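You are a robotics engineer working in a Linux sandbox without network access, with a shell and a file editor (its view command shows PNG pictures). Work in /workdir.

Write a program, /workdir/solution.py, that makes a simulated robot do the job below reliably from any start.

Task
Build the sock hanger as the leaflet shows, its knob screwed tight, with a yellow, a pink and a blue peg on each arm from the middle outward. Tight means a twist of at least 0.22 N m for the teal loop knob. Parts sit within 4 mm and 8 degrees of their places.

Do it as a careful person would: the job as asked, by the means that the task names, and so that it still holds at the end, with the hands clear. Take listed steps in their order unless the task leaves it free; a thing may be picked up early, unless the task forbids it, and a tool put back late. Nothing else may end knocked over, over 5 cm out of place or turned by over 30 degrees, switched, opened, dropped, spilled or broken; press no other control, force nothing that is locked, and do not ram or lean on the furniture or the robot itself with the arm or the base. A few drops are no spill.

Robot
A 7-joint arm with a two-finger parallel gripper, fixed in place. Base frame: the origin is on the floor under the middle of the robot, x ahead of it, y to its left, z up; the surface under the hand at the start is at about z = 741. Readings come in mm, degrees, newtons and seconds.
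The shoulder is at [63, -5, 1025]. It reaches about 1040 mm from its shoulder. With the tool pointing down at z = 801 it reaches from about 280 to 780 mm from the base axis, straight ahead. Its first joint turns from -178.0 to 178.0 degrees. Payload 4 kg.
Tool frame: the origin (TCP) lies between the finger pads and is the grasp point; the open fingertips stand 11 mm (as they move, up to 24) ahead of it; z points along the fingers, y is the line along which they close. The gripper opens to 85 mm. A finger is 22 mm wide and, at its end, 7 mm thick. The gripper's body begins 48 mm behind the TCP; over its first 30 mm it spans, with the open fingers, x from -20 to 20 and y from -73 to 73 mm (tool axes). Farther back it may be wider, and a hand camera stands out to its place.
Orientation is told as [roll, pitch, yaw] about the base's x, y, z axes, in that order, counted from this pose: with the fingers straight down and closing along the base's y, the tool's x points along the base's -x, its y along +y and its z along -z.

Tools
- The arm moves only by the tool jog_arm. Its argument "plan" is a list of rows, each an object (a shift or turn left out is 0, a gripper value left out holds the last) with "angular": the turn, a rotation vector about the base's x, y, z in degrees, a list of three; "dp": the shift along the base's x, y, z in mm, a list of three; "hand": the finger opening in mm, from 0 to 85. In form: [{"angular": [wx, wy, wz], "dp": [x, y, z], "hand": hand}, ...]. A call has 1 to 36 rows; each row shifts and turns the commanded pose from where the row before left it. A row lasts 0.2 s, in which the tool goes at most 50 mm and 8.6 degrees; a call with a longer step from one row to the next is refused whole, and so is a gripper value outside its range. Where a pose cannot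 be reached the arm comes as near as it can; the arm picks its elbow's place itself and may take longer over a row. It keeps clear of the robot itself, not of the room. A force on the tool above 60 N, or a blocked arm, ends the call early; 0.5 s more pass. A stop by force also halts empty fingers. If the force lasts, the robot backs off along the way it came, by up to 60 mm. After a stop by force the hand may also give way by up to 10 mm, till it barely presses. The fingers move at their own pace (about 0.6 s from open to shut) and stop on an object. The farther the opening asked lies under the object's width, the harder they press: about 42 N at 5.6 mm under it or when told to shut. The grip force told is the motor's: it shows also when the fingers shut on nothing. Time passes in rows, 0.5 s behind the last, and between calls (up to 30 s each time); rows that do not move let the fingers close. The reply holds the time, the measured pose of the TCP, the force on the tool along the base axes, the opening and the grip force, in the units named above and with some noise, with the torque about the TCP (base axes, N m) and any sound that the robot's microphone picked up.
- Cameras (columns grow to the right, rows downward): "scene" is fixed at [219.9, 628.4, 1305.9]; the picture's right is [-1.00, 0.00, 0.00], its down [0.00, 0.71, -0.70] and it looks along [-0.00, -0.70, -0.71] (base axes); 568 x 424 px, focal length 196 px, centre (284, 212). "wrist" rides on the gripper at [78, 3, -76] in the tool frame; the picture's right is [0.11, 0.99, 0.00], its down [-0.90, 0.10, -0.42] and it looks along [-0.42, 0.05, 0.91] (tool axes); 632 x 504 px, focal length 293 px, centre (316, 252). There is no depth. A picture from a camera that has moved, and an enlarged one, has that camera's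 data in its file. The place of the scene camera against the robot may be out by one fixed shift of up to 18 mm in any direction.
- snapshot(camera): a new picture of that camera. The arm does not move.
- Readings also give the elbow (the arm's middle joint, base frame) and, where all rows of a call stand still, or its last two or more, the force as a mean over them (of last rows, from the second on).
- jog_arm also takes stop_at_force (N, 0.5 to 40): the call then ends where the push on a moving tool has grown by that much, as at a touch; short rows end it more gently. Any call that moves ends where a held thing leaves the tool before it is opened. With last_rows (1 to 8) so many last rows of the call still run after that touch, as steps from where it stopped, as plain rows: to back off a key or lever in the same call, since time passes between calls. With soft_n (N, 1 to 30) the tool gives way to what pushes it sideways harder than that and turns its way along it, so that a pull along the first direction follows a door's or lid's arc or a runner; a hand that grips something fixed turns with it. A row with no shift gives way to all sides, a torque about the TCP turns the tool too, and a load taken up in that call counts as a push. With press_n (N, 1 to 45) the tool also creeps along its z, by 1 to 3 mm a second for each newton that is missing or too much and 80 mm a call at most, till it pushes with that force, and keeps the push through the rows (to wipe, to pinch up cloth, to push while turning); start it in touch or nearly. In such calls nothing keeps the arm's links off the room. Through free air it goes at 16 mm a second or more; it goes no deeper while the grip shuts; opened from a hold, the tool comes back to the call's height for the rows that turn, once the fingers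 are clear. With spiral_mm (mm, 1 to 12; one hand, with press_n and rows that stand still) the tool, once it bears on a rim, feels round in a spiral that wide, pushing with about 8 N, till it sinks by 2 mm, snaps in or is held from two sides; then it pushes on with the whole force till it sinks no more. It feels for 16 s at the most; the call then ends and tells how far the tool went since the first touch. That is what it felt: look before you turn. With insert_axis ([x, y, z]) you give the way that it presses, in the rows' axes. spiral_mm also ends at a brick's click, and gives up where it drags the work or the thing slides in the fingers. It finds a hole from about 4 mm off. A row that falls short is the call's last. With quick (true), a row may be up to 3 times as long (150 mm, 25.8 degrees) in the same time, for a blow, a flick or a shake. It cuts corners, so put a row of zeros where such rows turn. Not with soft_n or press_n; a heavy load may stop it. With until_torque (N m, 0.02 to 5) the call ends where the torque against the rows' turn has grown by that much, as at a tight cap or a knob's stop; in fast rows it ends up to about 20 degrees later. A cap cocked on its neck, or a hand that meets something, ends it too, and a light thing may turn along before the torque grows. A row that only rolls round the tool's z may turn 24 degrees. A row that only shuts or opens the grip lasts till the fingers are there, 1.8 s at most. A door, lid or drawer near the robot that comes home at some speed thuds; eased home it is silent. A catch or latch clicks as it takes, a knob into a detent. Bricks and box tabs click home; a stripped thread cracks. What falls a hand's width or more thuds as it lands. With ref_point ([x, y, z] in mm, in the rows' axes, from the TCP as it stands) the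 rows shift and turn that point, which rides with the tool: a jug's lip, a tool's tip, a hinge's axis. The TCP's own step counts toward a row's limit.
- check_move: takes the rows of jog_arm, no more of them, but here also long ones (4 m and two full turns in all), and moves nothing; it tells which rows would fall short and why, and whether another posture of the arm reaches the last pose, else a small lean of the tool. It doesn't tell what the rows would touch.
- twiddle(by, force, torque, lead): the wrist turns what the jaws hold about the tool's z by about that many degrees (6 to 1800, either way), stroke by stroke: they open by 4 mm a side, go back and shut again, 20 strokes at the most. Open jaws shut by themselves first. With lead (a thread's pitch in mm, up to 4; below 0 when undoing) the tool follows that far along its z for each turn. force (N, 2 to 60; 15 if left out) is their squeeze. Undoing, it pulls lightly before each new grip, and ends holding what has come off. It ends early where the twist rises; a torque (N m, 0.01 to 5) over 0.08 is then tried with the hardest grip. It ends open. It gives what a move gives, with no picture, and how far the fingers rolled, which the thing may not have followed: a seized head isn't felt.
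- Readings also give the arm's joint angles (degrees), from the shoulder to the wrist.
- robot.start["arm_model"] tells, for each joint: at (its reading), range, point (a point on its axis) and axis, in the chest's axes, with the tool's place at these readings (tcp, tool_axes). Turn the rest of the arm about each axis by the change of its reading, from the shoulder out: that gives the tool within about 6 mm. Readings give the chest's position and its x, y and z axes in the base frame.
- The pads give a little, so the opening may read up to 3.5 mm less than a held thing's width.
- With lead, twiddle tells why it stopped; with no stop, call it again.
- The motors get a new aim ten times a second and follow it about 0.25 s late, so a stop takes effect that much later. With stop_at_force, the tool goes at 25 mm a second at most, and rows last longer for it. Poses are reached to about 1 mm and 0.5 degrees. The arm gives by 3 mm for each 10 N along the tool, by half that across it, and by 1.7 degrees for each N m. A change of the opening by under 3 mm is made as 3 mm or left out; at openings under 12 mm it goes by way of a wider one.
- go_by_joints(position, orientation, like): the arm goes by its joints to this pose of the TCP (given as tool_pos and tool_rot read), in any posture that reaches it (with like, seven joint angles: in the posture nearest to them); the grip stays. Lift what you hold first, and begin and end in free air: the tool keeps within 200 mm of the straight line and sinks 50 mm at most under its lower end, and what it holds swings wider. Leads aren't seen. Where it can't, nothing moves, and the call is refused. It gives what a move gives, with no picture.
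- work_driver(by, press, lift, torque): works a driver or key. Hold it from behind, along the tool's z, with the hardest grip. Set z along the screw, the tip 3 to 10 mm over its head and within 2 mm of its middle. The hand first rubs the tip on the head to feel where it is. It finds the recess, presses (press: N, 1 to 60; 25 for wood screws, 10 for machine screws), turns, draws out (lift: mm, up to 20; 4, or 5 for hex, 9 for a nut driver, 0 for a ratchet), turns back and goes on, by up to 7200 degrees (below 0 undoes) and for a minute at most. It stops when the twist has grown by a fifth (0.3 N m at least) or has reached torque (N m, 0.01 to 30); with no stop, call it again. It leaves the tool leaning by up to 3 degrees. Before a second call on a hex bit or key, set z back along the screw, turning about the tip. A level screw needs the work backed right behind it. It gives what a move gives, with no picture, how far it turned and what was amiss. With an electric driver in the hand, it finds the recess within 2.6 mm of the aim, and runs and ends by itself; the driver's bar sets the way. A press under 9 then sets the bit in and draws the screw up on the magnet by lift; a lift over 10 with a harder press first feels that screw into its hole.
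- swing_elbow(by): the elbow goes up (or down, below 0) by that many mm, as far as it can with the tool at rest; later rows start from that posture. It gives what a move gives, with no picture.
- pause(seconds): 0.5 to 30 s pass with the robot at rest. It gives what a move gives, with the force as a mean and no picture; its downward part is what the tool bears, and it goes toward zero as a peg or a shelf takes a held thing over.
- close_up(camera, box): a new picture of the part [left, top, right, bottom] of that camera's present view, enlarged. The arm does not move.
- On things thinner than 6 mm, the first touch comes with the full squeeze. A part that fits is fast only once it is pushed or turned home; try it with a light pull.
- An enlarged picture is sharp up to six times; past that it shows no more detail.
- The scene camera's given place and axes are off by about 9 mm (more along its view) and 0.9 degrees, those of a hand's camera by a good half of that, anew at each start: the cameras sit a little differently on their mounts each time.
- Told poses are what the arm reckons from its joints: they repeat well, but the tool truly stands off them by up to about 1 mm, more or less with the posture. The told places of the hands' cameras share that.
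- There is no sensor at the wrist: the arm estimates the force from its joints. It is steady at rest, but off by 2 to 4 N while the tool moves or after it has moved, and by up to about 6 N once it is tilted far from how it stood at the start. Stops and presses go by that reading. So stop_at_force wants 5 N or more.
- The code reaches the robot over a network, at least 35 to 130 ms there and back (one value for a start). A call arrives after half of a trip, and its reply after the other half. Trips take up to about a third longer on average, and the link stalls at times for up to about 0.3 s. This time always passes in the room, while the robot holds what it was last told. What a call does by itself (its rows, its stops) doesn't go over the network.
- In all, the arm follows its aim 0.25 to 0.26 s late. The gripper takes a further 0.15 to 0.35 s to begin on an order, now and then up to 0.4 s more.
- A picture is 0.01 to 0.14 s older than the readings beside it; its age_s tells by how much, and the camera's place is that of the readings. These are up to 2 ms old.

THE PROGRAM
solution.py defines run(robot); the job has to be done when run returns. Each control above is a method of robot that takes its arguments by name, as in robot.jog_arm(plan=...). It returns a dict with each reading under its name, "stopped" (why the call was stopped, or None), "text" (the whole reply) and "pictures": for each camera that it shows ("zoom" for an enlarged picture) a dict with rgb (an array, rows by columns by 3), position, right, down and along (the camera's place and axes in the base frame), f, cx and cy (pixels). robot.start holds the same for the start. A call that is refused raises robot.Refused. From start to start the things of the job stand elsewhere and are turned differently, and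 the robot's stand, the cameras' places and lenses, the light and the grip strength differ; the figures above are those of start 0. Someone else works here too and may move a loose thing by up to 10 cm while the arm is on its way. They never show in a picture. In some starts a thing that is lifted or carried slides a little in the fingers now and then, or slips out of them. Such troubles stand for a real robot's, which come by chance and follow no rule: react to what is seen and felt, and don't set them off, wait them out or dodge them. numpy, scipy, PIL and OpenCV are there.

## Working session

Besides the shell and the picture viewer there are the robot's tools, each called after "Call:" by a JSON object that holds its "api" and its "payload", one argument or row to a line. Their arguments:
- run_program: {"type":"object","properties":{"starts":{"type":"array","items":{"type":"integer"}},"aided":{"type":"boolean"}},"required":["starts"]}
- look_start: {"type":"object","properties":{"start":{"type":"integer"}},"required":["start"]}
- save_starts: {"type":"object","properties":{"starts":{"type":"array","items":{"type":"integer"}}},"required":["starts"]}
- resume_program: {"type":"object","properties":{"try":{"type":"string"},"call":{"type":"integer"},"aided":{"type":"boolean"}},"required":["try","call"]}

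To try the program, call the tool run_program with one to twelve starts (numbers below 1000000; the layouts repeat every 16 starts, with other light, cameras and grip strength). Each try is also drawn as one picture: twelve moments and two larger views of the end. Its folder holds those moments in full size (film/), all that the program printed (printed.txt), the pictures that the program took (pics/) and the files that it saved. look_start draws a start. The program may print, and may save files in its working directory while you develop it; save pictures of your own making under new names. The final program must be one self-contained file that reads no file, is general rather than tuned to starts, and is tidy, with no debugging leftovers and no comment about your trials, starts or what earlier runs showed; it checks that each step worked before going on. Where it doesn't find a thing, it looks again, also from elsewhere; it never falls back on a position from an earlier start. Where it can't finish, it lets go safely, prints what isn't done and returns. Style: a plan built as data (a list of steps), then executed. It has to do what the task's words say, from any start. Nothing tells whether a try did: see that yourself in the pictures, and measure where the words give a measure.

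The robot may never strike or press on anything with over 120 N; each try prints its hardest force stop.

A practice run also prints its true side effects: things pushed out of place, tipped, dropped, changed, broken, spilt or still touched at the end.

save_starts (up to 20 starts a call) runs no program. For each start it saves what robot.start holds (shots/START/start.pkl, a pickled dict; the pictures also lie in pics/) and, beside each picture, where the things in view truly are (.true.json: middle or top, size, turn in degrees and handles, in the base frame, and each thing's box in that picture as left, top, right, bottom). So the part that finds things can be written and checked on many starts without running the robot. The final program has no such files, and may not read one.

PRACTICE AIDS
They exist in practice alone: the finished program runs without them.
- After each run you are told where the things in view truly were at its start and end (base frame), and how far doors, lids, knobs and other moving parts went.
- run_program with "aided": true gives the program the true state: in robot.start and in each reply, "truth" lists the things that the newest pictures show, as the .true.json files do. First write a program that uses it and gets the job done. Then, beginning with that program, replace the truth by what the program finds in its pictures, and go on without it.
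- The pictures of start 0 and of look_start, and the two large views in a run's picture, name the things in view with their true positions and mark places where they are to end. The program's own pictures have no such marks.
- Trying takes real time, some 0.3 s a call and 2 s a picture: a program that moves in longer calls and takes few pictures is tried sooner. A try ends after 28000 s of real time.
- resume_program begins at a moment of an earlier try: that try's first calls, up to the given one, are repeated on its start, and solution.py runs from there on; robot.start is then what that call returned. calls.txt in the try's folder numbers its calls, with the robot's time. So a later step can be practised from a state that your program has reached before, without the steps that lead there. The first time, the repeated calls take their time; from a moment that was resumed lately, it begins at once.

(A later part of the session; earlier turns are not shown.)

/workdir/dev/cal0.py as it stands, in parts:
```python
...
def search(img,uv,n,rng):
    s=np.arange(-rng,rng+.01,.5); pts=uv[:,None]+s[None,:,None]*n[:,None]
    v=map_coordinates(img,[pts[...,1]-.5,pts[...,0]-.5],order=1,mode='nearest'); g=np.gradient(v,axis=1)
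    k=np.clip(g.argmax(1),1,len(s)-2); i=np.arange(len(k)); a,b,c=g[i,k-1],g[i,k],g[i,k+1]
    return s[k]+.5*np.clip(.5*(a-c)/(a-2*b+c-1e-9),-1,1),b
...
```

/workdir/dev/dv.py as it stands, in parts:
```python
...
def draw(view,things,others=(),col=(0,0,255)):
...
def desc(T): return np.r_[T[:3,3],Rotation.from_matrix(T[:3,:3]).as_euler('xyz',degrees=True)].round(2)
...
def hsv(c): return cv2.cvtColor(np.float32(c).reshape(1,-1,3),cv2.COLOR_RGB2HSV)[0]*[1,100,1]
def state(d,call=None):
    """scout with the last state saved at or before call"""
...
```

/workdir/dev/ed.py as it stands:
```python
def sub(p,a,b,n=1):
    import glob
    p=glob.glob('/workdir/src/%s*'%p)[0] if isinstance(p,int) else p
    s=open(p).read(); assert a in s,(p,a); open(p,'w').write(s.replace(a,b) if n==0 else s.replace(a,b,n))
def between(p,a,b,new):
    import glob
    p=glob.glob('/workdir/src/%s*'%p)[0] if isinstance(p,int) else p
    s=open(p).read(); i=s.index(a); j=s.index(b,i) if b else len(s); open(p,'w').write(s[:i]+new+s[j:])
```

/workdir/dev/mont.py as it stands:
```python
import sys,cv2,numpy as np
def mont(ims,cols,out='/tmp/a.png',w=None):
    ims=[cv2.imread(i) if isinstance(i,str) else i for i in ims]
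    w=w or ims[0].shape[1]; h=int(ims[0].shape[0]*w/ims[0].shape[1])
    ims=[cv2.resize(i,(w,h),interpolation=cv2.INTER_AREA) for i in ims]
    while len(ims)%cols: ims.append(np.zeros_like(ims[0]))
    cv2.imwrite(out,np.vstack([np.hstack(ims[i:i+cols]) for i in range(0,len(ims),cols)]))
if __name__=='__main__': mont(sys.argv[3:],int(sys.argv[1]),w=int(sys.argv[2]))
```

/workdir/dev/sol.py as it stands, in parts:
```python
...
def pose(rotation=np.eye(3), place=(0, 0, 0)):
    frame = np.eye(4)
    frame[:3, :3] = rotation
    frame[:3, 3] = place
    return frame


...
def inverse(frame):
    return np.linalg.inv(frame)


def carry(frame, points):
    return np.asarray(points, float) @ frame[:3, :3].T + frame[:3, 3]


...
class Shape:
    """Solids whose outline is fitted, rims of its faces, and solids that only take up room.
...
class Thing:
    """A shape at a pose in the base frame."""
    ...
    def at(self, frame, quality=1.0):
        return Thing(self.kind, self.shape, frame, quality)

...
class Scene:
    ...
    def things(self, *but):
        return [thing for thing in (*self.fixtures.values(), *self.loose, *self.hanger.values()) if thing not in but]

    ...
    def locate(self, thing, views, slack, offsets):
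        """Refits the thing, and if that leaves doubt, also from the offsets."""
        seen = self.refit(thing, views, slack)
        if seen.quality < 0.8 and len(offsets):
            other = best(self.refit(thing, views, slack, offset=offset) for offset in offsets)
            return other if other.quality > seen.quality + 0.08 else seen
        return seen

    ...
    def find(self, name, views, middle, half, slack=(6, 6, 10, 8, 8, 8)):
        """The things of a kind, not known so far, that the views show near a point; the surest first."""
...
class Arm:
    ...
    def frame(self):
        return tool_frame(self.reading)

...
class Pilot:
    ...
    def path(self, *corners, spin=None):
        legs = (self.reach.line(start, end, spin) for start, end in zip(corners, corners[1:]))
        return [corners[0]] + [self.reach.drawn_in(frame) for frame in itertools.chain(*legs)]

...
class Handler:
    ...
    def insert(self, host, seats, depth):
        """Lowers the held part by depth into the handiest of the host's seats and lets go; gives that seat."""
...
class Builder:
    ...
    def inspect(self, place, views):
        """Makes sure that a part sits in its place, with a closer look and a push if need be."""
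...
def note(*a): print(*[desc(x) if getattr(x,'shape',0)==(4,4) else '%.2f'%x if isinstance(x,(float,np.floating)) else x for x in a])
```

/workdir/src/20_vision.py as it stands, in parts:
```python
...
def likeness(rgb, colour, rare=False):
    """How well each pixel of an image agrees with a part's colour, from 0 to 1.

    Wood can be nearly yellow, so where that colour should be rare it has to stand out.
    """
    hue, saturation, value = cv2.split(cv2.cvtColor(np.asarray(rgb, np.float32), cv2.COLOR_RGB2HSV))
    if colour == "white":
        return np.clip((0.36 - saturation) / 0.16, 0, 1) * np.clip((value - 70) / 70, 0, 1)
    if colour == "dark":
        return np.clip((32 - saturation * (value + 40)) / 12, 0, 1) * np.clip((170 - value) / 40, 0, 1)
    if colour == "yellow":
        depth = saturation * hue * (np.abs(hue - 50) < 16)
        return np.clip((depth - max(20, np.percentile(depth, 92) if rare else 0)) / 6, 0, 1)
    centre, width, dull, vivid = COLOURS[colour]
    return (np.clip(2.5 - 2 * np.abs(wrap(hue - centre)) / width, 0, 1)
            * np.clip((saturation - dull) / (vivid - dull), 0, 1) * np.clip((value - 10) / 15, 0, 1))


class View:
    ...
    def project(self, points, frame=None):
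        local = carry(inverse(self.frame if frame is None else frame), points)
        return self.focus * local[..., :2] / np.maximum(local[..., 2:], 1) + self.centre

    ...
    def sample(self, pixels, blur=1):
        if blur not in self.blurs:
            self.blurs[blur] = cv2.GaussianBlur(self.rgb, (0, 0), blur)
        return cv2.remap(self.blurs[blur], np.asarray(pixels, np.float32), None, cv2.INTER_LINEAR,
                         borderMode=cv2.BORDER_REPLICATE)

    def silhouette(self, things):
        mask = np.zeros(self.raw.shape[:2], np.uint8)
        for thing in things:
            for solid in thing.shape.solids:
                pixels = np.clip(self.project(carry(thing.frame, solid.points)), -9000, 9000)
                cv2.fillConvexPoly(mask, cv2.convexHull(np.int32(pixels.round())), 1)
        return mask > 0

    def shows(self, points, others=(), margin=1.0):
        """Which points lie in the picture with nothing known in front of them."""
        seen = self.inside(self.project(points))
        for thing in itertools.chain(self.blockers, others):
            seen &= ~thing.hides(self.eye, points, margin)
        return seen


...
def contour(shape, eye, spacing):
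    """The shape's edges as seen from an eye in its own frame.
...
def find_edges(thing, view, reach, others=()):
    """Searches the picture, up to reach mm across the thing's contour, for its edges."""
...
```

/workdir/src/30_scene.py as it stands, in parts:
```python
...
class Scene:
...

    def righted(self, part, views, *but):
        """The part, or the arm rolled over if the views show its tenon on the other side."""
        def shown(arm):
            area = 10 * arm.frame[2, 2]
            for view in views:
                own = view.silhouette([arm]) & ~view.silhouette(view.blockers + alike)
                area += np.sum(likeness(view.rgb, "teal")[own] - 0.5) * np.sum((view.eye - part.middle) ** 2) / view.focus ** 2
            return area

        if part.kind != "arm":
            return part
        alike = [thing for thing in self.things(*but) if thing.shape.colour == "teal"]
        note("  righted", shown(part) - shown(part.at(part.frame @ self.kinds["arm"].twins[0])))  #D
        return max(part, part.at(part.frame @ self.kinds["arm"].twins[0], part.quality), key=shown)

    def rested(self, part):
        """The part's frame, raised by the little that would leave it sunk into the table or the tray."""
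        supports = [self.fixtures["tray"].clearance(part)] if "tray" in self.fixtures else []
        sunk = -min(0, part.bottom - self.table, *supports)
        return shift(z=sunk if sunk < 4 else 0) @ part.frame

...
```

```bash
cd /workdir && ls dev; ls; cat dev/build.py dev/dv.py dev/t32.py dev/x_res.py; ls dev/rec* 2>/dev/null
```

```text
base.py
build.py
cal.pkl
cal0.py
calls.py
dv.py
ed.py
fixt.pkl
leaf.pkl
mont.py
moves.py
parts.pkl
pics.py
rec.py
slides.py
sol.py
t1.py
t10.py
t11.py
t12.py
t13.py
t14.py
t2.py
t20.py
t21.py
t22.py
t23.py
t24.py
t25.py
t26.py
t27.py
t28.py
t29.py
t3.py
t30.py
t31.py
t32.py
t4.py
t5.py
t6.py
t7.py
t8.py
t9.py
x_knob.py
x_peg.py
x_phys.py
x_res.py
x_scout.py
x_survey.py
dev
pics
runs
shots
solution.py
src
start0
import glob,sys
src='\n\n'.join(open(f).read() for f in sorted(glob.glob('/workdir/src/*.py')))
DBG='''
def desc(T): return np.r_[T[:3,3],Rotation.from_matrix(T[:3,:3]).as_euler('xyz',degrees=True)].round(1)
def note(*a): print(*[desc(x) if getattr(x,'shape',0)==(4,4) else '%.2f'%x if isinstance(x,(float,np.floating)) else x for x in a])
'''
open('/workdir/dev/sol.py','w').write(src+DBG)
if len(sys.argv)>1:
    if sys.argv[1]=='final': out=''.join(l for l in src.splitlines(True) if not l.rstrip().endswith('#D'))
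    else: out=src+DBG+'\n\n'+open('/workdir/dev/rec.py').read()+''.join('\n\n'+open(f).read() for f in sys.argv[2:])+'\nrun=recorded(run)\n'
    open('/workdir/solution.py','w').write(out)
import sys,pickle,glob,json,os
sys.path.insert(0,'/workdir/dev')
os.system('python3 /workdir/dev/build.py')
import sol
from sol import *
from mont import mont
np.set_printoptions(linewidth=200,suppress=True,precision=2)
def draw(view,things,others=(),col=(0,0,255)):
    im=np.clip(view.rgb[:,:,::-1],0,255).astype(np.uint8).copy()
    for t in things:
        eye=carry(inverse(t.frame),view.eye); per=view.focus/np.linalg.norm(eye-t.shape.middle)
        p,a,o=contour(t.shape,eye,max(.5,5/per)); P=carry(t.frame,p); k=view.shows(P,others)
        for u,kk in zip(view.project(P),k):
            if abs(u).max()<3000: cv2.circle(im,(int(u[0]*16),int(u[1]*16)),14,col if kk else (255,128,0),-1,cv2.LINE_AA,4)
        u=view.project(t.middle)
        if abs(u).max()<3000: cv2.putText(im,'%.2f'%t.quality,(int(u[0]),int(u[1])),0,.5,(255,255,255),1)
    return im
def desc(T): return np.r_[T[:3,3],Rotation.from_matrix(T[:3,:3]).as_euler('xyz',degrees=True)].round(2)
def toolof(r): return pose(Rotation.from_euler('xyz',r['tool_rot'],degrees=True).as_matrix()@np.diag([-1.,1,-1]),r['tool_pos'])
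from scipy.spatial import cKDTree
def fit_dims(names,cases,rounds=4,reach=1.0,verbose=True):
    """cases: (make(), frame, views)"""
    x0=np.array([getattr(sol,n) for n in names],float); x=x0.copy(); frames=[c[1] for c in cases]
    def setp(x):
        for n,v in zip(names,x): setattr(sol,n,float(v))
    for it in range(rounds):
        setp(x); H=np.eye(len(x))/4; g=(x-x0)/4; allr=[]
        for ci,(make,_,views) in enumerate(cases):
            t=fit(Thing('x',make(),frames[ci]),views,reach=1.5); frames[ci]=t.frame
            obs=[]
            for v in views:
                e=find_edges(t,v,reach if it<rounds-1 else reach/2); C=carry(inverse(v.frame)@t.frame,e.points); C=C-e.planes*(C*e.planes).sum(1)[:,None]; k=e.weights>.5; obs.append(C[k]/C[k,2:])
            def res(shape,m):
                out=[]
                for k,(v,o) in enumerate(zip(views,obs)):
                    F=shift(*(m[3+3*k:6+3*k] if k else (0,0,0)))@t.frame@nudge(m); M=inverse(v.frame)@F
                    p,a,_=contour(shape,inverse(M)[:3,3],.25); C=carry(M,p); A=a@M[:3,:3].T
                    j=cKDTree(C[:,:2]/C[:,2:]).query(o[:,:2])[1]; out.append(((o*C[j,2:]-C[j])*A[j]).sum(1))
                return np.concatenate(out)
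            n=3+3*len(views); sh=make(); r=res(sh,np.zeros(n)); allr.append(r)
            Jp=np.array([(res(sh,.02*np.eye(n)[i])-r)/.02 for i in range(n)]).T; Jx=[]
            for i in range(len(x)):
                setp(x+.02*np.eye(len(x))[i]); Jx.append((res(make(),np.zeros(n))-r)/.02)
            setp(x); Jx=np.array(Jx).T
            tol=[.5,.3,.15,.1,.1,.1,.1][it]
            w=(1/(1+(r/tol)**2)**2/.2**2)*(abs(Jx).max(1)<3)*(abs(Jp).max(1)<4)
            Hp=Jp.T@(Jp*w[:,None])+np.diag(np.r_[np.full(6,.01),np.full(n-6,1/.09)]); B=Jx.T@(Jp*w[:,None])
            H+=Jx.T@(Jx*w[:,None])-B@np.linalg.solve(Hp,B.T); g+=Jx.T@(r*w)-B@np.linalg.solve(Hp,Jp.T@(r*w))
        x=x-np.linalg.solve(H,g)
    setp(x); sd=np.sqrt(np.diag(np.linalg.inv(H)))
    print(', '.join('%s=%.2f(%.2f)'%a for a in zip(names,x,sd)),'| med',np.median(abs(np.concatenate(allr))).round(3))
    return [fit(Thing('x',c[0](),f),c[2],reach=1) for c,f in zip(cases,frames)]
class Log:
    def __init__(s,d):
        if isinstance(d,int): d=glob.glob('/workdir/runs/%03d_*'%d)[0]
        s.d=d; s.L=pickle.load(open(d+'/log.pkl','rb')); s.files={}
        fs=sorted(glob.glob(d+'/pics/*.png'),key=lambda f:int(os.path.basename(f).split('_')[0]))
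        fs=[f for f in fs if not os.path.basename(f).startswith('000_')]
        s.pics=[i for i,(n,kw,r) in enumerate(s.L) if i and r['pictures']]
        s.files=dict(zip(s.pics,fs[-len(s.pics):] if len(fs)-len(s.pics) in (1,2) else fs))
    def pic(s,i):
        p=dict(list(s.L[i][2]['pictures'].values())[0]); p['rgb']=cv2.imread(s.files[i])[:,:,::-1].copy(); return p
    def reading(s,i):
        while 'tool_pos' not in s.L[i][2]: i-=1
        return s.L[i][2]
    def view(s,i,fix=np.eye(4),bal=(1,1,1)):
        v=View(s.pic(i),fix,bal); r=s.reading(i); v.tool=toolof(r); v.blockers=[Thing('fingers',finger_shape(round(r['opening'])),v.tool)]; return v
def surveys():
    cal=pickle.load(open('/workdir/dev/cal.pkl','rb'))
    for d,(fix,hub,scale) in cal.items():
        L=Log(d); vs=[L.view(i,fix) for i in L.pics[7:13]]
        w=colours_at(carry(hub,scale*np.vstack([circle(35,1.5),circle(35,-146),circle(55,-146)])),vs+[L.view(i,fix) for i in L.pics[1:4]],[Thing('s',stand_shape(scale),hub)]); L.nw=(w.max(1)<248).sum(); w=np.median(w[w.max(1)<248],0); bal=w.mean()/w
        L.V=[L.view(i,fix,bal) for i in L.pics[:15]]; L.hub=hub; L.scale=scale; L.table=hub[2,3]-HUB_HEIGHT*scale; L.T=L.L[0][2]['truth']; L.n=int(d.split('start')[1]); L.white=w
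        yield L
class End(BaseException): pass
class Replay:
    class Refused(Exception): pass
    def __init__(s,d,stop=None): s.log=Log(d); s.i=0; s.start=s.log.L[0][2]; s.stop=stop or len(s.log.L)-1
    def __getattr__(s,name):
        def call(**kw):
            s.i+=1
            if s.i>s.stop or s.log.L[s.i][0]!=name: raise End(s.i)
            r=dict(s.log.L[s.i][2])
            if 'refused' in r: raise s.Refused(r['refused'])
            if r['pictures']: r['pictures']={list(r['pictures'])[0]:s.log.pic(s.i)}
            return r
        return call
def hsv(c): return cv2.cvtColor(np.float32(c).reshape(1,-1,3),cv2.COLOR_RGB2HSV)[0]*[1,100,1]
def state(d,call=None):
    """scout with the last state saved at or before call"""
    d=d if '/' in d else '/workdir/runs/'+d
    ns=sorted(int(os.path.basename(f)[5:-4]) for f in glob.glob(d+'/state[0-9]*.pkl')); n=max(k for k in ns if call is None or k<=call)
    R=Replay(d); R.i=0
    while R.log.L[R.i+1][0]!='snapshot': R.i+=1
    arm=Arm(R); sc=Scene(); L=R.log; arm.reading=L.reading(call or n)
    arm.fix,arm.balance,s,sc.table,(fx,lo,bu),held=pickle.load(open(d+'/state%d.pkl'%n,'rb')); sc.scale=s; sc.kinds=kinds_of(s)
    def mk(k,f): return Thing(k,stand_shape(s) if k=='stand' else foot_shape(s) if k=='foot' else leaflet_shape() if k=='leaflet' else sc.kinds[k].shape,f)
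    sc.fixtures={n:mk(k,f) for n,k,f in fx}; sc.loose=[mk(k,f) for n,k,f in lo]; sc.hanger={n:mk(k,f) for n,k,f in bu}; arm.held=held and mk(*held)
    S=Scout(Pilot(arm,sc)); S.L=L; S.v=lambda i:L.view(i,arm.fix,arm.balance); return S
def zoomed(view,things,others=(),reach=None,size=560,margin=12):
    """crop round things, with model contour and found edges"""
    p=view.project(np.vstack([t.points for t in things])); p=np.clip(p,0,view.size); a=p.min(0)-margin; n=(np.ptp(p,axis=0)+2*margin).max(); k=size/n
    im=cv2.warpAffine(np.clip(view.rgb[:,:,::-1],0,255).astype(np.uint8),np.float32([[k,0,-a[0]*k],[0,k,-a[1]*k]]),(size,size),flags=cv2.INTER_CUBIC)
    for t in things:
        e=find_edges(t,view,reach or 1,[o for o in (*others,*things) if o is not t]); P=carry(t.frame,e.points); m=e.misses(inverse(view.frame)@t.frame)
        Q=P-(e.planes@view.frame[:3,:3].T)*m[:,None]
        for u,q,w in zip((view.project(P)-a)*k,(view.project(Q)-a)*k,e.weights):
            cv2.circle(im,(int(u[0]*16),int(u[1]*16)),18,(0,0,255),-1,cv2.LINE_AA,4)
            if reach and w>.3: cv2.circle(im,(int(q[0]*16),int(q[1]*16)),18,(0,255,0) if w>.8 else (255,0,0),-1,cv2.LINE_AA,4)
    cv2.putText(im,' '.join('%.2f'%t.quality for t in things[:4]),(5,20),0,.6,(0,255,255),2)
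    return im
# flip test on all arm approach pictures
from dv import *
import re
for d in sorted(glob.glob('/workdir/runs/019_start*')):
    txt=open(d+'/out.txt').read(); out=[]
    for m in re.finditer(r'\[(\d+)\] take arm \[([^\]]*)\].*?\[(\d+)\]   seen',txt,re.S):
        c,i=int(m[1]),int(m[3]); p=np.array(m[2].split(),float)
        if i-c>14: continue
        S=state(d,c); sc=S.scene; part=min(sc.loose,key=lambda t:np.linalg.norm(t.frame[:3,3]-p[:3])); v=[S.v(i)]
        seen=sc.locate(part,v,(5,5,.7,2.5,2.5,5),[]); sol.note=lambda a,x:out.append('%d:%.2f/%.0f'%(i,seen.quality,x)); sc.righted(seen,v,part)
    print(d[-8:],*out)
RES=('013_start0',225,4)
def run(robot):
    scout=restore(robot,*RES[:2]); b=Builder.__new__(Builder); b.scout=scout; b.arm,b.scene,b.pilot=scout.arm,scout.scene,scout.pilot; b.handler=Handler(scout); b.planner=b.handler.planner
    for t in b.scene.things():
        u,_,v=np.linalg.svd(t.frame[:3,:3]); t.frame[:3,:3]=u@v
    for step in PLAN[RES[2]:]: b.perform(step)
    b.stand_clear()
dev/rec.py
```

```bash
cd /workdir && cat dev/rec.py && cat > dev/t33.py <<'E'
from dv import *
import re
ims=[]
for st,ii in ((10,59),(12,158),(13,78),(15,124),(3,135),(14,97)):
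    d='/workdir/runs/019_start%d'%st
    txt=open(d+'/out.txt').read()
    for m in re.finditer(r'\[(\d+)\] take arm \[([^\]]*)\].*?\[(\d+)\]   seen',txt,re.S):
        c,i=int(m[1]),int(m[3]); p=np.array(m[2].split(),float)
        if i!=ii: continue
        S=state(d,c); sc=S.scene; part=min(sc.loose,key=lambda t:np.linalg.norm(t.frame[:3,3]-p[:3])); v=[S.v(i)]
        seen=sc.locate(part,v,(5,5,.7,2.5,2.5,5),[])
        im=draw(v[0],[seen]); v[0].rgb=im[:,:,::-1]; im=draw(v[0],[seen.at(seen.frame@sc.kinds['arm'].twins[0])],col=(0,255,255))
        ims.append(im)
print(len(ims)); import inspect; print(inspect.getsource(mont))
cv2.imwrite('/tmp/m.png',np.vstack([np.hstack(ims[:3]),np.hstack(ims[3:6])]))
E
python3 dev/t33.py
```

```text
def recorded(run):
    import pickle,traceback,time,builtins
    class Rec:
        def __init__(s,robot): s._r=robot; s.start=robot.start; s.Refused=robot.Refused; s.log=[('start',{},s._strip(robot.start))]; s.truth=robot.start.get('truth')
        def _strip(s,r):
            r=dict(r); r['pictures']={k:{kk:vv for kk,vv in v.items() if kk!='rgb'} for k,v in r.get('pictures',{}).items()}; return r
        def __getattr__(s,name):
            def call(**kw):
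                try: r=getattr(s._r,name)(**kw)
                except s.Refused as e:
                    s.log.append((name,kw,{'refused':str(e),'pictures':{}})); raise
                s.log.append((name,kw,s._strip(r)))
                if r.get('truth'): s.truth=r['truth']
                if len(s.log)%50==0: pickle.dump(s.log,open('log.pkl','wb'))
                return r
            return call
    def wrapped(robot):
        rec=Rec(robot); out=open('out.txt','w')
        def pr(*a,**k): builtins.print('[%d]'%(len(rec.log)-1),*a,file=out,flush=True)
        globals()['print']=pr; globals()['REC']=rec
        np.set_printoptions(linewidth=200,suppress=True,precision=2)
        try: run(rec)
        except Exception: pr('CRASH',traceback.format_exc()); builtins.print('CRASH')
        finally: pickle.dump(rec.log,open('log.pkl','wb'))
    return wrapped

def save_state(scout,tag=''):
    import pickle
    arm,scene,pilot=scout.arm,scout.scene,scout.pilot
    pickle.dump((arm.fix,arm.balance,scene.scale,scene.table,[[(k,t.kind,t.frame) for k,t in d] for d in (scene.fixtures.items(),enumerate(scene.loose),scene.hanger.items())],arm.held and (arm.held.kind,arm.held.frame)),open('state%d.pkl'%(len(REC.log)-1),'wb')); note('SAVED',tag)
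def restore(robot,d,call):
    import pickle
    d='/workdir/runs/'+d; first=pickle.load(open(d+'/log.pkl','rb'))[0][2]
    r=robot.pause(seconds=.5); robot.start={**first,**r,'arm_model':first['arm_model']}; robot.log[0]=('start',{},robot.start)
    arm=Arm(robot); sc=Scene(); pilot=Pilot(arm,sc); scout=Scout(pilot)
    arm.fix,arm.balance,s,sc.table,(fx,lo,bu),held=pickle.load(open(d+'/state%d.pkl'%call,'rb')); sc.scale=s; sc.kinds=kinds_of(s)
    def mk(k,f): return Thing(k,stand_shape(s) if k=='stand' else foot_shape(s) if k=='foot' else leaflet_shape() if k=='leaflet' else sc.kinds[k].shape,f)
    sc.fixtures={n:mk(k,f) for n,k,f in fx}; sc.loose=[mk(k,f) for n,k,f in lo]; sc.hanger={n:mk(k,f) for n,k,f in bu}
    arm.held=held and mk(*held)
    return scout
def builder(robot,d,call):
    scout=restore(robot,d,call); b=Builder.__new__(Builder); b.scout=scout; b.arm,b.scene,b.pilot=scout.arm,scout.scene,scout.pilot; b.handler=Handler(scout); b.planner=b.handler.planner; b.clamped='knob' in b.scene.hanger
    return b
def truth(*names):
    for t in REC.truth or ():
        if any(n in t['name'] for n in names): note('   TRUTH',{k:v for k,v in t.items() if k not in('box','boxes')})
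6
def mont(ims,cols,out='/tmp/a.png',w=None):
    ims=[cv2.imread(i) if isinstance(i,str) else i for i in ims]
    w=w or ims[0].shape[1]; h=int(ims[0].shape[0]*w/ims[0].shape[1])
    ims=[cv2.resize(i,(w,h),interpolation=cv2.INTER_AREA) for i in ims]
    while len(ims)%cols: ims.append(np.zeros_like(ims[0]))
    cv2.imwrite(out,np.vstack([np.hstack(ims[i:i+cols]) for i in range(0,len(ims),cols)]))
```

View /tmp/m.png

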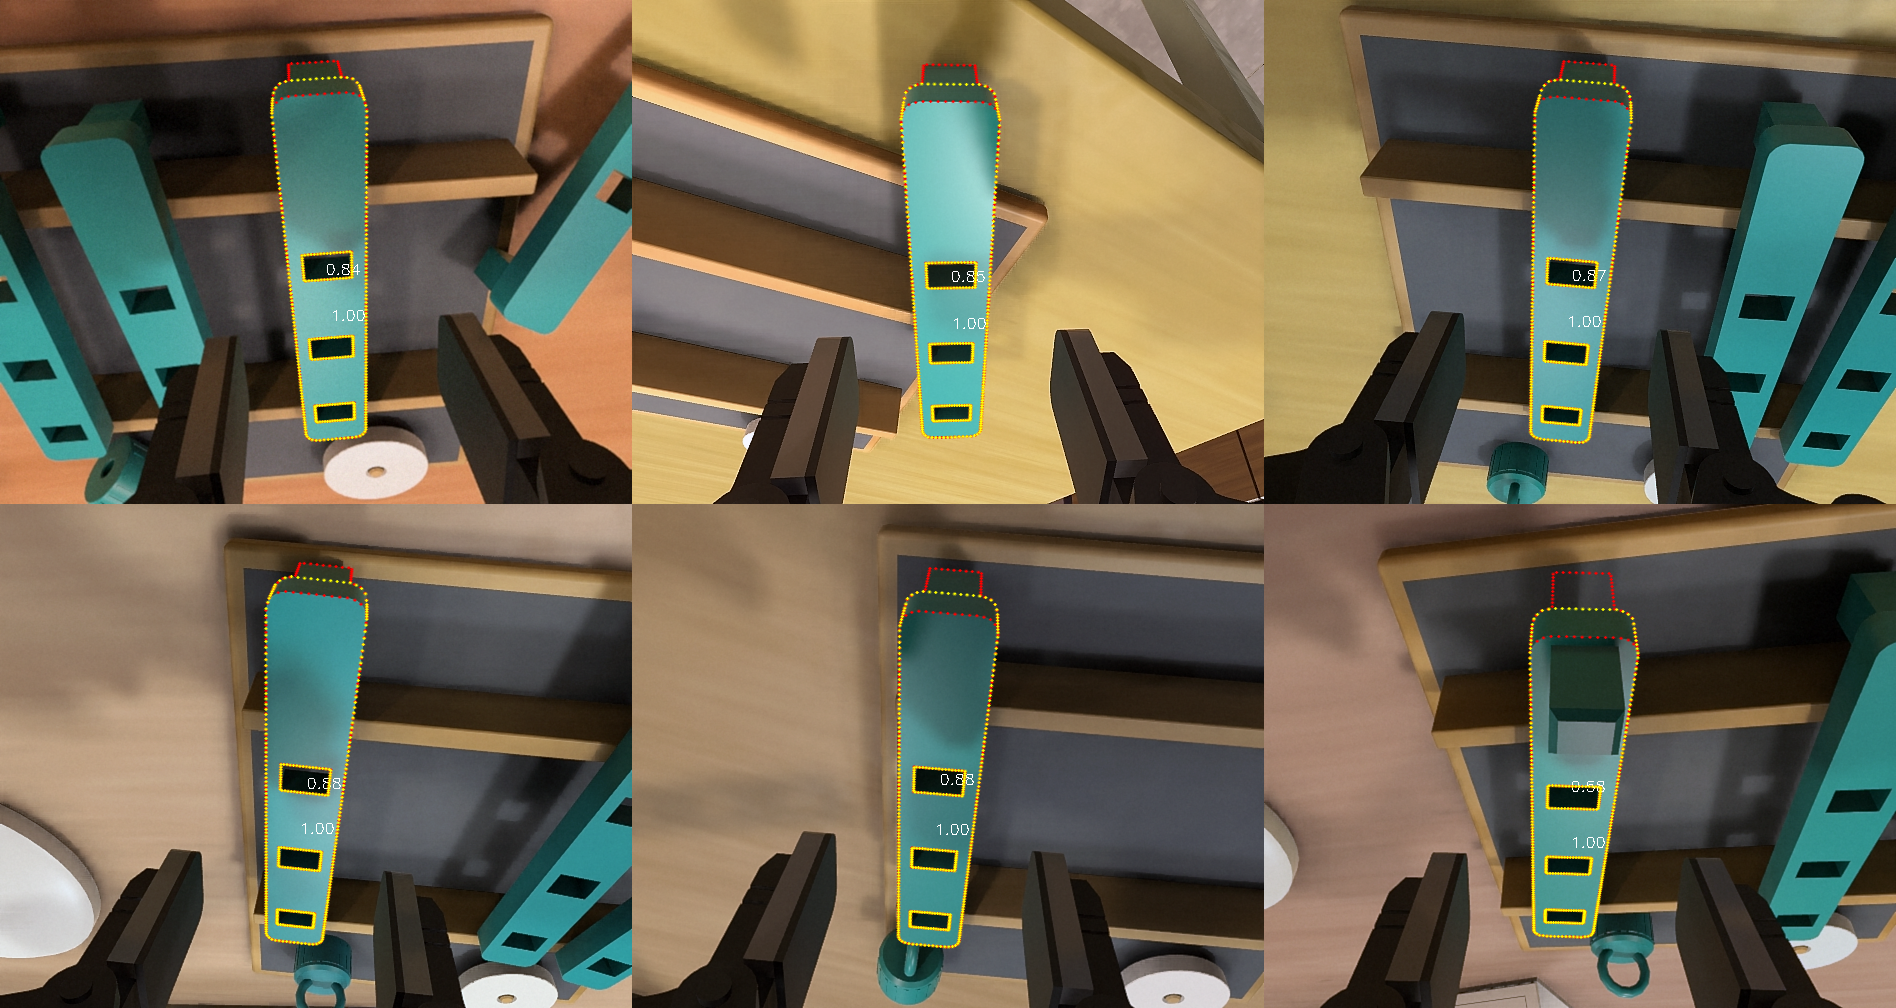

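```bash
cd /workdir && cat > dev/t33.py <<'E'
from dv import *
import re
for d in sorted(glob.glob('/workdir/runs/019_start*')):
    txt=open(d+'/out.txt').read(); out=[]
    for m in re.finditer(r'\[(\d+)\] take arm \[([^\]]*)\].*?\[(\d+)\]   seen',txt,re.S):
        c,i=int(m[1]),int(m[3]); p=np.array(m[2].split(),float)
        if i-c>14: continue
        S=state(d,c); sc=S.scene; part=min(sc.loose,key=lambda t:np.linalg.norm(t.frame[:3,3]-p[:3])); v=S.v(i)
        seen=sc.locate(part,[v],(5,5,.7,2.5,2.5,5),[])
        if seen.quality<.5: continue
        own=v.silhouette([seen])&~v.silhouette([seen.at(seen.frame@sc.kinds['arm'].twins[0])]+v.blockers)
        own=cv2.erode(np.uint8(own),np.ones((3,3)))>0
        if own.sum()>30: out.append('%d:%s'%(i,np.median(hsv(v.rgb[own]),0).round().astype(int)))
    print(d[-8:],*out)
E
python3 dev/t33.py
```

```text
_start10 59:[88 33 55] 170:[174  54 105]
_start11 80:[165  53  63]
_start12 158:[124  25  75]
_start13 78:[122  25  59] 107:[163  47  57]
_start14 97:[210   4  60]
_start15 97:[155  39  50] 124:[83 32 56] 151:[70 34 72]
9_start2 57:[50 34 54] 83:[170  57  51] 186:[146  38  57] 245:[185  54 144] 283:[183  77  58]
9_start3 52:[166  52  62] 135:[144  26  51]
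9_start5 62:[69 35 60] 90:[170  68  98] 143:[170  69  89]
9_start7 355:[179  69 101]
9_start8 103:[176  41  42] 129:[174  70  52] 225:[166  59  32]
9_start9 92:[146  37  50]
```

```bash
cd /workdir && cat > dev/t33.py <<'E'
from dv import *
import re
_l=sol.likeness
sol.likeness=lambda rgb,c,rare=False: np.ones(rgb.shape[:-1]) if c=='any' else _l(rgb,c,rare)
def ev(arm,views,others):
    t=Thing('tenon',Shape('any',arm.shape.solids[1:],extras=arm.shape.solids[:1]),arm.frame)
    w=np.concatenate([find_edges(t,v,.8,others).weights for v in views]); return '%d/%.2f'%(len(w),w.mean() if len(w) else 0)
def ev2(arm,views,others):
    sh=Shape('any',arm.shape.solids[1:],extras=arm.shape.solids[:1]); w=[]
    for v in views:
        p,a,_=contour(sh,carry(inverse(arm.frame),v.eye),1); k=v.shows(carry(arm.frame,p),others)
        if not k.any(): continue
        i,o=(v.sample(v.project(carry(arm.frame,p[k]+s*a[k]))[None])[0] for s in (-1.3,1.3))
        w.append(np.clip(np.linalg.norm(i-o,axis=1)/(12+.15*np.maximum(i,o).max(1)),0,1))
    w=np.concatenate(w) if w else np.zeros(0); return '%d/%.2f'%(len(w),w.mean() if len(w) else 0)
for d in sorted(glob.glob('/workdir/runs/019_start*')):
    txt=open(d+'/out.txt').read(); out=[]
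    for m in re.finditer(r'\[(\d+)\] take arm \[([^\]]*)\].*?\[(\d+)\]   seen',txt,re.S):
        c,i=int(m[1]),int(m[3]); p=np.array(m[2].split(),float)
        if i-c>14: continue
        S=state(d,c); sc=S.scene; part=min(sc.loose,key=lambda t:np.linalg.norm(t.frame[:3,3]-p[:3])); v=[S.v(i)]
        seen=sc.locate(part,v,(5,5,.7,2.5,2.5,5),[])
        if seen.quality<.5: continue
        tw=seen.at(seen.frame@sc.kinds['arm'].twins[0]); o=sc.things(part)
        print(d[-8:],'near',i,ev(seen,v,o),ev(tw,v,o),'|',ev2(seen,v,o),ev2(tw,v,o))
    S=state(d,None); sc=S.scene
    for m in re.finditer(r'\[(\d+)\] stock arm \[([^\]]*)\] (\S+)',txt):
        c=int(m[1]); p=np.array(m[2].split(),float)
        if float(m[3])<.6: continue
        v=[S.v(i) for i in [k for k in S.L.pics if k<=c][-2:]]
        seen=Thing('arm',sc.kinds['arm'].shape,pose(Rotation.from_euler('xyz',p[3:],degrees=True).as_matrix(),p[:3]))
        tw=seen.at(seen.frame@sc.kinds['arm'].twins[0]); o=list(sc.fixtures.values())
        print(d[-8:],'stock',c,m[3],p[3:],ev(seen,v,o),ev(tw,v,o),'|',ev2(seen,v,o),ev2(tw,v,o))
E
python3 dev/t33.py
```

```text
_start10 near 59 36/0.98 84/0.04 | 43/0.99 81/0.15
_start10 near 88 0/0.00 78/0.01 | 0/0.00 81/0.18
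_start10 near 117 19/0.97 76/0.00 | 25/0.90 81/0.10
_start10 near 144 16/0.91 64/0.01 | 21/0.93 68/0.16
_start10 near 170 37/1.00 75/0.07 | 41/1.00 68/0.23
_start10 near 219 0/0.00 51/0.11 | 0/0.00 81/0.32
_start10 stock 45 0.97 [-1.7  0.1 -4.4] 10/0.66 44/0.14 | 37/0.59 149/0.29
_start10 stock 45 0.92 [-0.4  0.2 -4.4] 12/0.77 36/0.25 | 71/0.79 136/0.43
_start10 stock 45 0.91 [ -0.8  13.6 143.8] 8/1.00 37/0.32 | 51/1.00 136/0.44
_start10 stock 45 0.90 [-6.   0.  -0.2] 11/0.78 38/0.45 | 41/0.63 136/0.58
_start10 stock 111 0.98 [ 0.2 -0.2 -3.9] 0/0.00 53/0.19 | 23/0.98 149/0.29
_start10 stock 213 0.88 [ 3.8 10.6 17.8] 10/0.98 54/0.22 | 28/0.96 136/0.40
_start11 near 45 0/0.00 50/0.02 | 0/0.00 87/0.19
_start11 near 80 51/0.95 103/0.01 | 53/0.98 90/0.33
_start11 near 108 0/0.00 50/0.01 | 0/0.00 87/0.15
_start11 near 134 0/0.00 49/0.08 | 12/0.71 73/0.21
_start11 stock 39 1.00 [ 0.1  0.2 18.7] 17/0.90 58/0.15 | 73/0.87 160/0.24
_start11 stock 39 0.98 [ 0.4  0.1 22.1] 18/0.99 53/0.12 | 56/0.97 150/0.21
_start11 stock 39 0.95 [  0.5  13.4 104.9] 34/0.91 51/0.06 | 115/0.93 163/0.11
_start11 stock 39 0.89 [ 0.2  0.2 19.1] 14/0.96 54/0.36 | 39/0.95 146/0.47
_start12 near 78 0/0.00 49/0.03 | 0/0.00 83/0.21
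_start12 near 105 0/0.00 49/0.07 | 0/0.00 83/0.27
_start12 near 132 0/0.00 49/0.06 | 0/0.00 83/0.23
_start12 near 158 37/1.00 85/0.18 | 45/1.00 83/0.47
_start12 stock 53 0.99 [-4.5 -8.5 25.8] 12/1.00 58/0.25 | 46/1.00 158/0.47
_start12 stock 53 0.91 [-0.   0.   3.3] 29/0.99 53/0.32 | 86/0.93 140/0.39
_start12 stock 53 0.87 [-0.2  0.2  3.4] 26/0.90 51/0.37 | 80/0.84 140/0.42
_start12 stock 64 0.98 [-0.2  0.   3.3] 18/1.00 83/0.25 | 34/0.99 140/0.52
_start13 near 48 0/0.00 48/0.19 | 0/0.00 85/0.34
_start13 near 78 36/0.99 83/0.09 | 45/0.89 83/0.36
_start13 near 107 30/0.99 71/0.31 | 36/0.99 70/0.52
_start13 near 134 0/0.00 62/0.12 | 0/0.00 82/0.55
_start13 stock 42 0.99 [-0.6  0.   9.2] 21/0.90 49/0.49 | 67/0.87 139/0.54
_start13 stock 42 0.98 [ 0.4  0.  19.9] 17/1.00 48/0.21 | 55/0.99 139/0.39
_start13 stock 42 0.98 [0.3 0.  7. ] 22/0.94 48/0.17 | 70/0.93 139/0.26
_start13 stock 42 0.97 [-0.1  0.   6.9] 16/0.91 49/0.44 | 62/0.85 139/0.56
_start14 near 50 0/0.00 45/0.26 | 0/0.00 56/0.41
_start14 near 97 46/0.09 97/0.94 | 49/0.26 85/0.92
_start14 near 153 0/0.00 45/0.96 | 0/0.00 85/0.98
_start14 near 224 0/0.00 63/0.11 | 0/0.00 82/0.55
_start14 stock 44 0.95 [ 0.2 -0.6 -6.6] 22/0.97 42/0.29 | 79/0.82 139/0.39
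_start14 stock 44 0.93 [ 0.3 -0.5 -3.8] 20/0.98 46/0.10 | 68/0.88 139/0.20
_start14 stock 44 0.87 [ -0.4  -0.1 -17.8] 13/0.82 46/0.28 | 62/0.74 139/0.36
_start14 stock 44 0.83 [  0.1  13.3 159.6] 14/0.98 38/0.17 | 80/0.85 141/0.24
_start14 stock 91 0.97 [ -0.6  -0.5 -11.9] 0/0.00 58/0.86 | 14/1.00 151/0.87
_start14 stock 147 0.89 [ -0.6   8.6 -52.7] 9/0.43 33/1.00 | 50/0.59 104/1.00
_start14 stock 218 0.76 [178.6  -0.  -52.6] 79/0.98 15/0.55 | 138/0.97 27/0.90
_start15 near 97 39/0.97 88/0.01 | 47/0.96 85/0.37
_start15 near 124 34/0.97 86/0.01 | 43/0.99 85/0.28
_start15 near 151 26/0.97 71/0.23 | 33/0.91 71/0.34
_start15 near 177 10/0.97 44/0.07 | 20/0.99 72/0.21
_start15 stock 56 0.99 [ -0.1  -0.1 -11.1] 16/0.85 81/0.15 | 33/0.88 144/0.40
_start15 stock 67 0.95 [ -0.8   0.1 -11.6] 29/1.00 91/0.07 | 41/0.97 125/0.33
_start15 stock 75 0.96 [ -0.4   0.  -20.7] 52/0.98 102/0.05 | 75/0.97 140/0.19
_start15 stock 83 0.97 [-0.1 -0.  -4.4] 29/0.92 100/0.15 | 44/1.00 143/0.41
9_start2 near 57 20/0.98 76/0.00 | 27/0.96 81/0.16
9_start2 near 83 42/0.99 80/0.16 | 45/1.00 71/0.47
9_start2 near 186 52/1.00 85/0.14 | 52/0.99 72/0.45
9_start2 near 245 46/1.00 48/0.02 | 70/1.00 71/0.20
9_start2 near 283 0/0.00 0/0.00 | 12/1.00 11/0.48
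9_start2 stock 43 1.00 [1.5 0.1 0.7] 14/0.93 44/0.01 | 45/0.83 136/0.21
9_start2 stock 43 0.97 [-0.1  0.1  7.2] 13/0.91 46/0.10 | 47/0.88 136/0.27
9_start2 stock 43 0.96 [  2.5  -9.4 -23.4] 10/1.00 46/0.06 | 32/0.90 136/0.20
9_start2 stock 51 0.95 [-0.2  0.  -4.3] 46/0.89 117/0.05 | 66/0.91 149/0.19
9_start2 stock 144 0.92 [  91.5   -8.  -111.5] 17/1.00 13/0.08 | 67/1.00 52/0.14
9_start2 stock 181 0.77 [-179.9   -0.    60.7] 76/0.92 10/0.45 | 136/0.93 21/0.54
9_start2 stock 219 0.93 [-89.5  -0.1  -6.1] 41/0.97 28/0.05 | 139/0.97 99/0.12
9_start2 stock 275 0.97 [ 110.9   -0.  -117.1] 51/0.94 29/0.08 | 134/0.91 82/0.15
9_start3 near 52 64/0.95 113/0.22 | 56/0.99 86/0.47
9_start3 near 80 0/0.00 39/0.08 | 0/0.00 67/0.21
9_start3 near 107 0/0.00 42/0.02 | 0/0.00 71/0.15
9_start3 near 135 41/0.79 86/0.11 | 47/0.77 83/0.37
9_start3 stock 47 0.99 [-0.8  0.1 33.2] 0/0.00 41/0.30 | 42/0.97 140/0.39
9_start3 stock 47 0.99 [ 0.5 -0.2 21.2] 0/0.00 39/0.30 | 51/0.89 140/0.41
9_start3 stock 47 0.93 [-0.  -0.1 15.2] 10/0.95 40/0.26 | 38/0.89 140/0.31
9_start3 stock 47 0.82 [ 0.2  0.1 24.8] 0/0.00 40/0.43 | 24/0.81 140/0.50
9_start5 near 62 37/0.92 84/0.02 | 45/0.93 83/0.23
9_start5 near 90 49/1.00 97/0.02 | 51/1.00 86/0.32
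9_start5 near 117 17/0.84 78/0.00 | 23/0.96 83/0.09
9_start5 near 143 56/1.00 108/0.33 | 53/1.00 86/0.52
9_start5 stock 48 0.96 [ 0.4  0.1 -6.4] 19/0.99 39/0.39 | 75/0.94 140/0.47
9_start5 stock 48 0.95 [  0.2  -0.  -18.1] 22/1.00 36/0.25 | 91/0.96 143/0.29
9_start5 stock 48 0.94 [   0.1   13.4 -149.2] 0/0.00 40/0.56 | 33/0.99 140/0.66
9_start5 stock 56 0.84 [ -0.5  13.4 104.8] 33/0.99 106/0.13 | 52/0.99 155/0.35
9_start7 near 52 0/0.00 42/0.34 | 0/0.00 87/0.39
9_start7 near 355 62/0.99 25/0.17 | 69/1.00 27/0.27
9_start7 near 430 0/0.00 47/0.29 | 0/0.00 57/0.38
9_start7 near 458 0/0.00 42/0.31 | 0/0.00 87/0.40
9_start7 stock 45 1.00 [ 0.1 -0.1  7.4] 10/0.98 41/0.46 | 43/0.89 143/0.52
9_start7 stock 45 0.99 [ 1.2 -0.1  7.5] 9/0.98 47/0.15 | 36/0.85 154/0.27
9_start7 stock 45 0.99 [-0.7 -0.2  0.8] 0/0.00 43/0.34 | 30/0.84 140/0.50
9_start7 stock 45 0.95 [-0.3 -0.1  3.5] 0/0.00 44/0.37 | 37/0.98 140/0.52
9_start7 stock 216 0.95 [-0.5  0.2  4. ] 11/0.98 57/0.27 | 32/0.99 140/0.44
9_start7 stock 349 0.95 [-89.    0.6  95.7] 50/0.88 19/0.20 | 138/1.00 55/0.31
9_start7 stock 349 0.84 [ 90.4  -4.4 -84.4] 0/0.00 0/0.00 | 0/0.00 0/0.00
9_start7 stock 424 0.74 [179.8   0.    6.4] 87/0.75 0/0.00 | 156/0.85 17/0.71
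9_start8 near 51 0/0.00 76/0.00 | 0/0.00 87/0.08
9_start8 near 103 23/0.98 78/0.00 | 32/0.96 87/0.09
9_start8 near 129 48/1.00 99/0.03 | 52/1.00 90/0.29
9_start8 near 155 0/0.00 50/0.23 | 0/0.00 73/0.41
9_start8 near 225 39/0.99 86/0.01 | 48/0.95 87/0.21
9_start8 stock 45 0.98 [-0.1 -0.   4. ] 12/0.94 45/0.17 | 60/0.87 146/0.28
9_start8 stock 45 0.98 [  0.8  -0.1 -18.5] 0/0.00 47/0.03 | 17/1.00 146/0.15
9_start8 stock 45 0.98 [-0.2  3.  -8.3] 21/1.00 41/0.13 | 84/0.97 146/0.19
9_start8 stock 45 0.90 [ 0.  -0.2 -8.6] 0/0.00 46/0.27 | 26/0.93 146/0.36
9_start8 stock 97 1.00 [ 0.4  0.1 -5.2] 32/0.97 63/0.14 | 88/0.90 146/0.23
9_start8 stock 219 0.99 [ -0.3   0.1 -12.1] 15/0.86 56/0.34 | 57/0.95 146/0.49
9_start9 near 60 15/0.64 75/0.00 | 21/0.78 85/0.09
9_start9 near 92 36/0.99 84/0.00 | 45/0.99 85/0.22
9_start9 near 122 17/0.94 76/0.00 | 23/0.99 85/0.06
9_start9 near 151 0/0.00 58/0.23 | 0/0.00 71/0.53
9_start9 stock 43 0.98 [-1.6 -6.4  1.2] 9/1.00 40/0.09 | 38/1.00 142/0.21
9_start9 stock 43 0.97 [-0.9 -0.1 -6. ] 11/0.91 43/0.25 | 59/0.94 142/0.41
9_start9 stock 43 0.94 [ -7.6  13.9 -10.1] 12/1.00 39/0.11 | 61/1.00 145/0.19
9_start9 stock 51 1.00 [  1.3  -0.2 -17.5] 0/0.00 84/0.14 | 0/0.00 142/0.34
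```

```bash
cd /workdir && cat dev/ed.py; python3 - <<'E'
import sys; sys.path.insert(0,'dev')
from ed import *
between(30,'    def righted(','    def rested(','''    def righted(self, part, views, *but):
        """The part, or the arm rolled over if the views show its tenon's edges on the other side."""
        def shown(arm):
            bar, tenon = arm.shape.solids
            tenon = Thing("tenon", Shape("any", [tenon], extras=[bar]), arm.frame)
            return sum(np.sum(find_edges(tenon, view, 0.8, self.things(*but)).weights - 0.65) for view in views)

        if part.kind != "arm":
            return part
        note("  righted", shown(part) - shown(part.at(part.frame @ self.kinds["arm"].twins[0])))  #D
        return max(part, part.at(part.frame @ self.kinds["arm"].twins[0], part.quality), key=shown)

''')
between(20,'    def silhouette(','    def shows(','')
sub(20,'''    if colour == "white":
        return np.clip((0.36''','''    if colour == "any":
        return np.ones_like(hue)
    if colour == "white":
        return np.clip((0.36''')
E
sed -n 44,62p src/30_scene.py; grep -n silhouette src/*; python3 dev/t32.py
```

```text
def sub(p,a,b,n=1):
    import glob
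    p=glob.glob('/workdir/src/%s*'%p)[0] if isinstance(p,int) else p
    s=open(p).read(); assert a in s,(p,a); open(p,'w').write(s.replace(a,b) if n==0 else s.replace(a,b,n))
def between(p,a,b,new):
    import glob
    p=glob.glob('/workdir/src/%s*'%p)[0] if isinstance(p,int) else p
    s=open(p).read(); i=s.index(a); j=s.index(b,i) if b else len(s); open(p,'w').write(s[:i]+new+s[j:])
            return other if other.quality > seen.quality + 0.08 else seen
        return seen

    def righted(self, part, views, *but):
        """The part, or the arm rolled over if the views show its tenon's edges on the other side."""
        def shown(arm):
            bar, tenon = arm.shape.solids
            tenon = Thing("tenon", Shape("any", [tenon], extras=[bar]), arm.frame)
            return sum(np.sum(find_edges(tenon, view, 0.8, self.things(*but)).weights - 0.65) for view in views)

        if part.kind != "arm":
            return part
        note("  righted", shown(part) - shown(part.at(part.frame @ self.kinds["arm"].twins[0])))  #D
        return max(part, part.at(part.frame @ self.kinds["arm"].twins[0], part.quality), key=shown)

    def rested(self, part):
        """The part's frame, raised by the little that would leave it sunk into the table or the tray."""
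        supports = [self.fixtures["tray"].clearance(part)] if "tray" in self.fixtures else []
        sunk = -min(0, part.bottom - self.table, *supports)
src/25_search.py:12:        """Weights that reward the shape's silhouette and punish its holes and surround."""
_start10 59:0.84/64 88:0.97/50 117:0.94/55 144:0.95/45 170:0.82/57 219:0.97/27
_start11 45:0.99/31 80:0.98/81 108:0.99/32 134:0.84/28
_start12 78:1.00/30 105:1.00/28 132:1.00/29 158:0.85/53
_start13 48:1.00/22 78:0.87/59 107:0.84/34 134:1.00/33
_start14 50:1.00/17 77:0.00/13 97:0.58/-54 153:0.89/-14 224:1.00/34
_start15 97:0.99/69 124:0.88/66 151:0.88/38 177:0.97/29
9_start2 57:0.94/56 83:0.99/54 149:0.00/27 186:0.85/61 245:0.97/46 283:1.00/0
9_start3 52:0.98/67 80:1.00/22 107:1.00/26 135:0.88/53
9_start5 62:0.84/63 90:0.99/78 117:0.94/54 143:1.00/54
9_start7 52:0.99/13 355:1.00/33 395:0.00/2 430:1.00/17 458:0.99/14
9_start8 51:1.00/49 80:0.00/12 103:1.00/58 129:0.98/78 155:0.96/21 225:1.00/68
9_start9 60:0.95/49 92:0.91/67 122:0.96/54 151:0.84/24
```

```bash
cd /workdir && cat > dev/t34.py <<'E'
from dv import *
import re,time
for st,c in ((14,91),(14,147),(14,218),(2,181),(2,144),(2,219),(2,275),(7,349),(7,424)):
    d='/workdir/runs/019_start%d'%st
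    txt=open(d+'/out.txt').read(); S=state(d,c); sc=S.scene
    m=re.search(r'\[%d\] stock arm \[([^\]]*)\] (\S+)'%c,txt); p=np.array(m[1].split(),float)
    seen=Thing('arm',sc.kinds['arm'].shape,pose(Rotation.from_euler('xyz',p[3:],degrees=True).as_matrix(),p[:3]))
    v=[S.v(i) for i in [k for k in S.L.pics if k<=c][-2:]]
    sc.loose=[t for t in sc.loose if t.kind!='arm']; sol.note=lambda *a:0
    t=time.time(); f=sc.find('arm',v,seen.middle,200)
    print(st,c,p,'%.1fs'%(time.time()-t))
    for a in f: print('     ',desc(a.frame),round(a.quality,2))
E
python3 dev/t34.py; grep -n "37[0-9]\]" runs/019_start13/out.txt | head -20; grep -n "\[7[45][0-9]\]" runs/019_start15/out.txt | head
```

```text
14 91 [393.6 581.4 774.4  -0.6  -0.5 -11.9] 4.8s
      [407.68 657.7  774.15  -0.4   -0.4   -6.42] 0.98
      [393.48 581.5  785.43 179.63  -0.52 -11.87] 0.97
      [519.58 713.49 772.68   3.58  13.83 162.4 ] 0.47
14 147 [504.7 337.  761.3  -0.6   8.6 -52.7] 3.4s
      [505.8  335.79 772.29 179.39   8.61 -52.72] 0.89
      [469.6  386.59 768.23  92.74   3.54 -51.72] 0.35
14 218 [565.9 455.2 751.2 178.6  -0.  -52.6] 4.2s
      [566.45 455.16 749.61 179.44  -0.07 -52.61] 0.79
2 181 [ 533.   513.3  760.9 -179.9   -0.    60.7] 3.1s
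      [ 533.02  513.34  760.85 -179.86   -0.04   60.7 ] 0.96
      [551.2  545.83 750.6   -0.25   0.15  60.71] 0.53
2 144 [ 658.7  450.6  754.2   91.5   -8.  -111.5] 3.3s
      [ 658.68  450.62  754.21   91.53   -7.99 -111.53] 0.92
      [586.23 297.76 776.17  89.21   7.38  68.36] 0.8
2 219 [492.3 800.5 753.1 -89.5  -0.1  -6.1] 3.8s
      [492.34 800.53 753.07 -89.49  -0.09  -6.1 ] 0.93
2 275 [ 581.2  645.6  766.2  110.9   -0.  -117.1] 6.1s
      [532.68 513.31 761.68 179.85  -0.01  60.84] 0.91
      [ 581.25  645.64  766.15  110.88   -0.03 -117.12] 0.86
7 349 [391.3 549.3 762.4 -89.    0.6  95.7] 6.9s
      [339.36 477.61 774.32  -0.49   0.11   7.53] 1.0
      [340.68 433.82 774.28  -1.06   0.09   0.8 ] 1.0
      [391.49 549.37 762.02 -90.79   0.39  95.66] 0.95
      [326.81 610.92 748.49 179.57   0.11   6.34] 0.9
7 424 [327.1 610.4 748.7 179.8   0.    6.4] 4.1s
      [327.08 610.41 748.67 179.81   0.02   6.4 ] 0.92
      [385.78 479.47 762.38 -84.87   0.51   7.34] 0.44
171:[370]   lifted 11.10 [ 0.18 -0.62 -1.54] None
172:[373]   hanger [-0.  0.  0.  0. -0.  0.] 0.95
173:[375]   held [-0.1  2.4 -3.4  9.5 -0.1  0.1] 0.91 11.10
174:[375]   host [ 0.3  0.  -0.  -0.1 -0.  -0.1] 0.87
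175:[377]   held [-0.   3.3 -8.6  9.3  0.2 -0.2] 0.99 11.10
176:[377]   host [-0.3 -0.1  0.   0.   0.   0. ] 0.93
177:[379]   at 49.85 [ 0.3  0.3 49.1 -0.1  0.1  0.1] [0.25 1.17 0.67] False None
312:[743]   shut 24.50 [ 0.5 -0.1 -0.3 -0.1 -0.3 -0.1] [0.34 2.34 2.18]
313:[744]   lifted 24.50 [0.33 1.61 0.56] None
314:[747]   hanger [ 0.1  0.8 -0.   0.  -0.  -0.4] 0.86
315:[749]   held [  2.2  -0.1  -1.6  -0.3 -11.5   0.4] 1.00 24.50
316:[749]   host [-0.2 -0.2  0.2  0.   0.2  0.2] 0.20
317:[751]   held [-0.   0.2 -0.2 -0.  -0.  -0. ] 1.00 24.50
318:[751]   host [ 0.2 -0.1  0.  -0.   0.   0.1] 0.89
319:[753]   at 51.69 [ 0.4 -0.  51.8 -0.2 -0.2 -0.3] [0.37 0.13 0.17] False None
320:[754]   at 47.69 [ 0.3  0.2 48.7  0.1  0.5  0.2] [ 0.09 -0.06  1.03] False None
321:[755]   at 42.69 [-0.2  0.6 48.  -0.   0.3 -0.1] [-2.17 -1.16  6.57] True None
```

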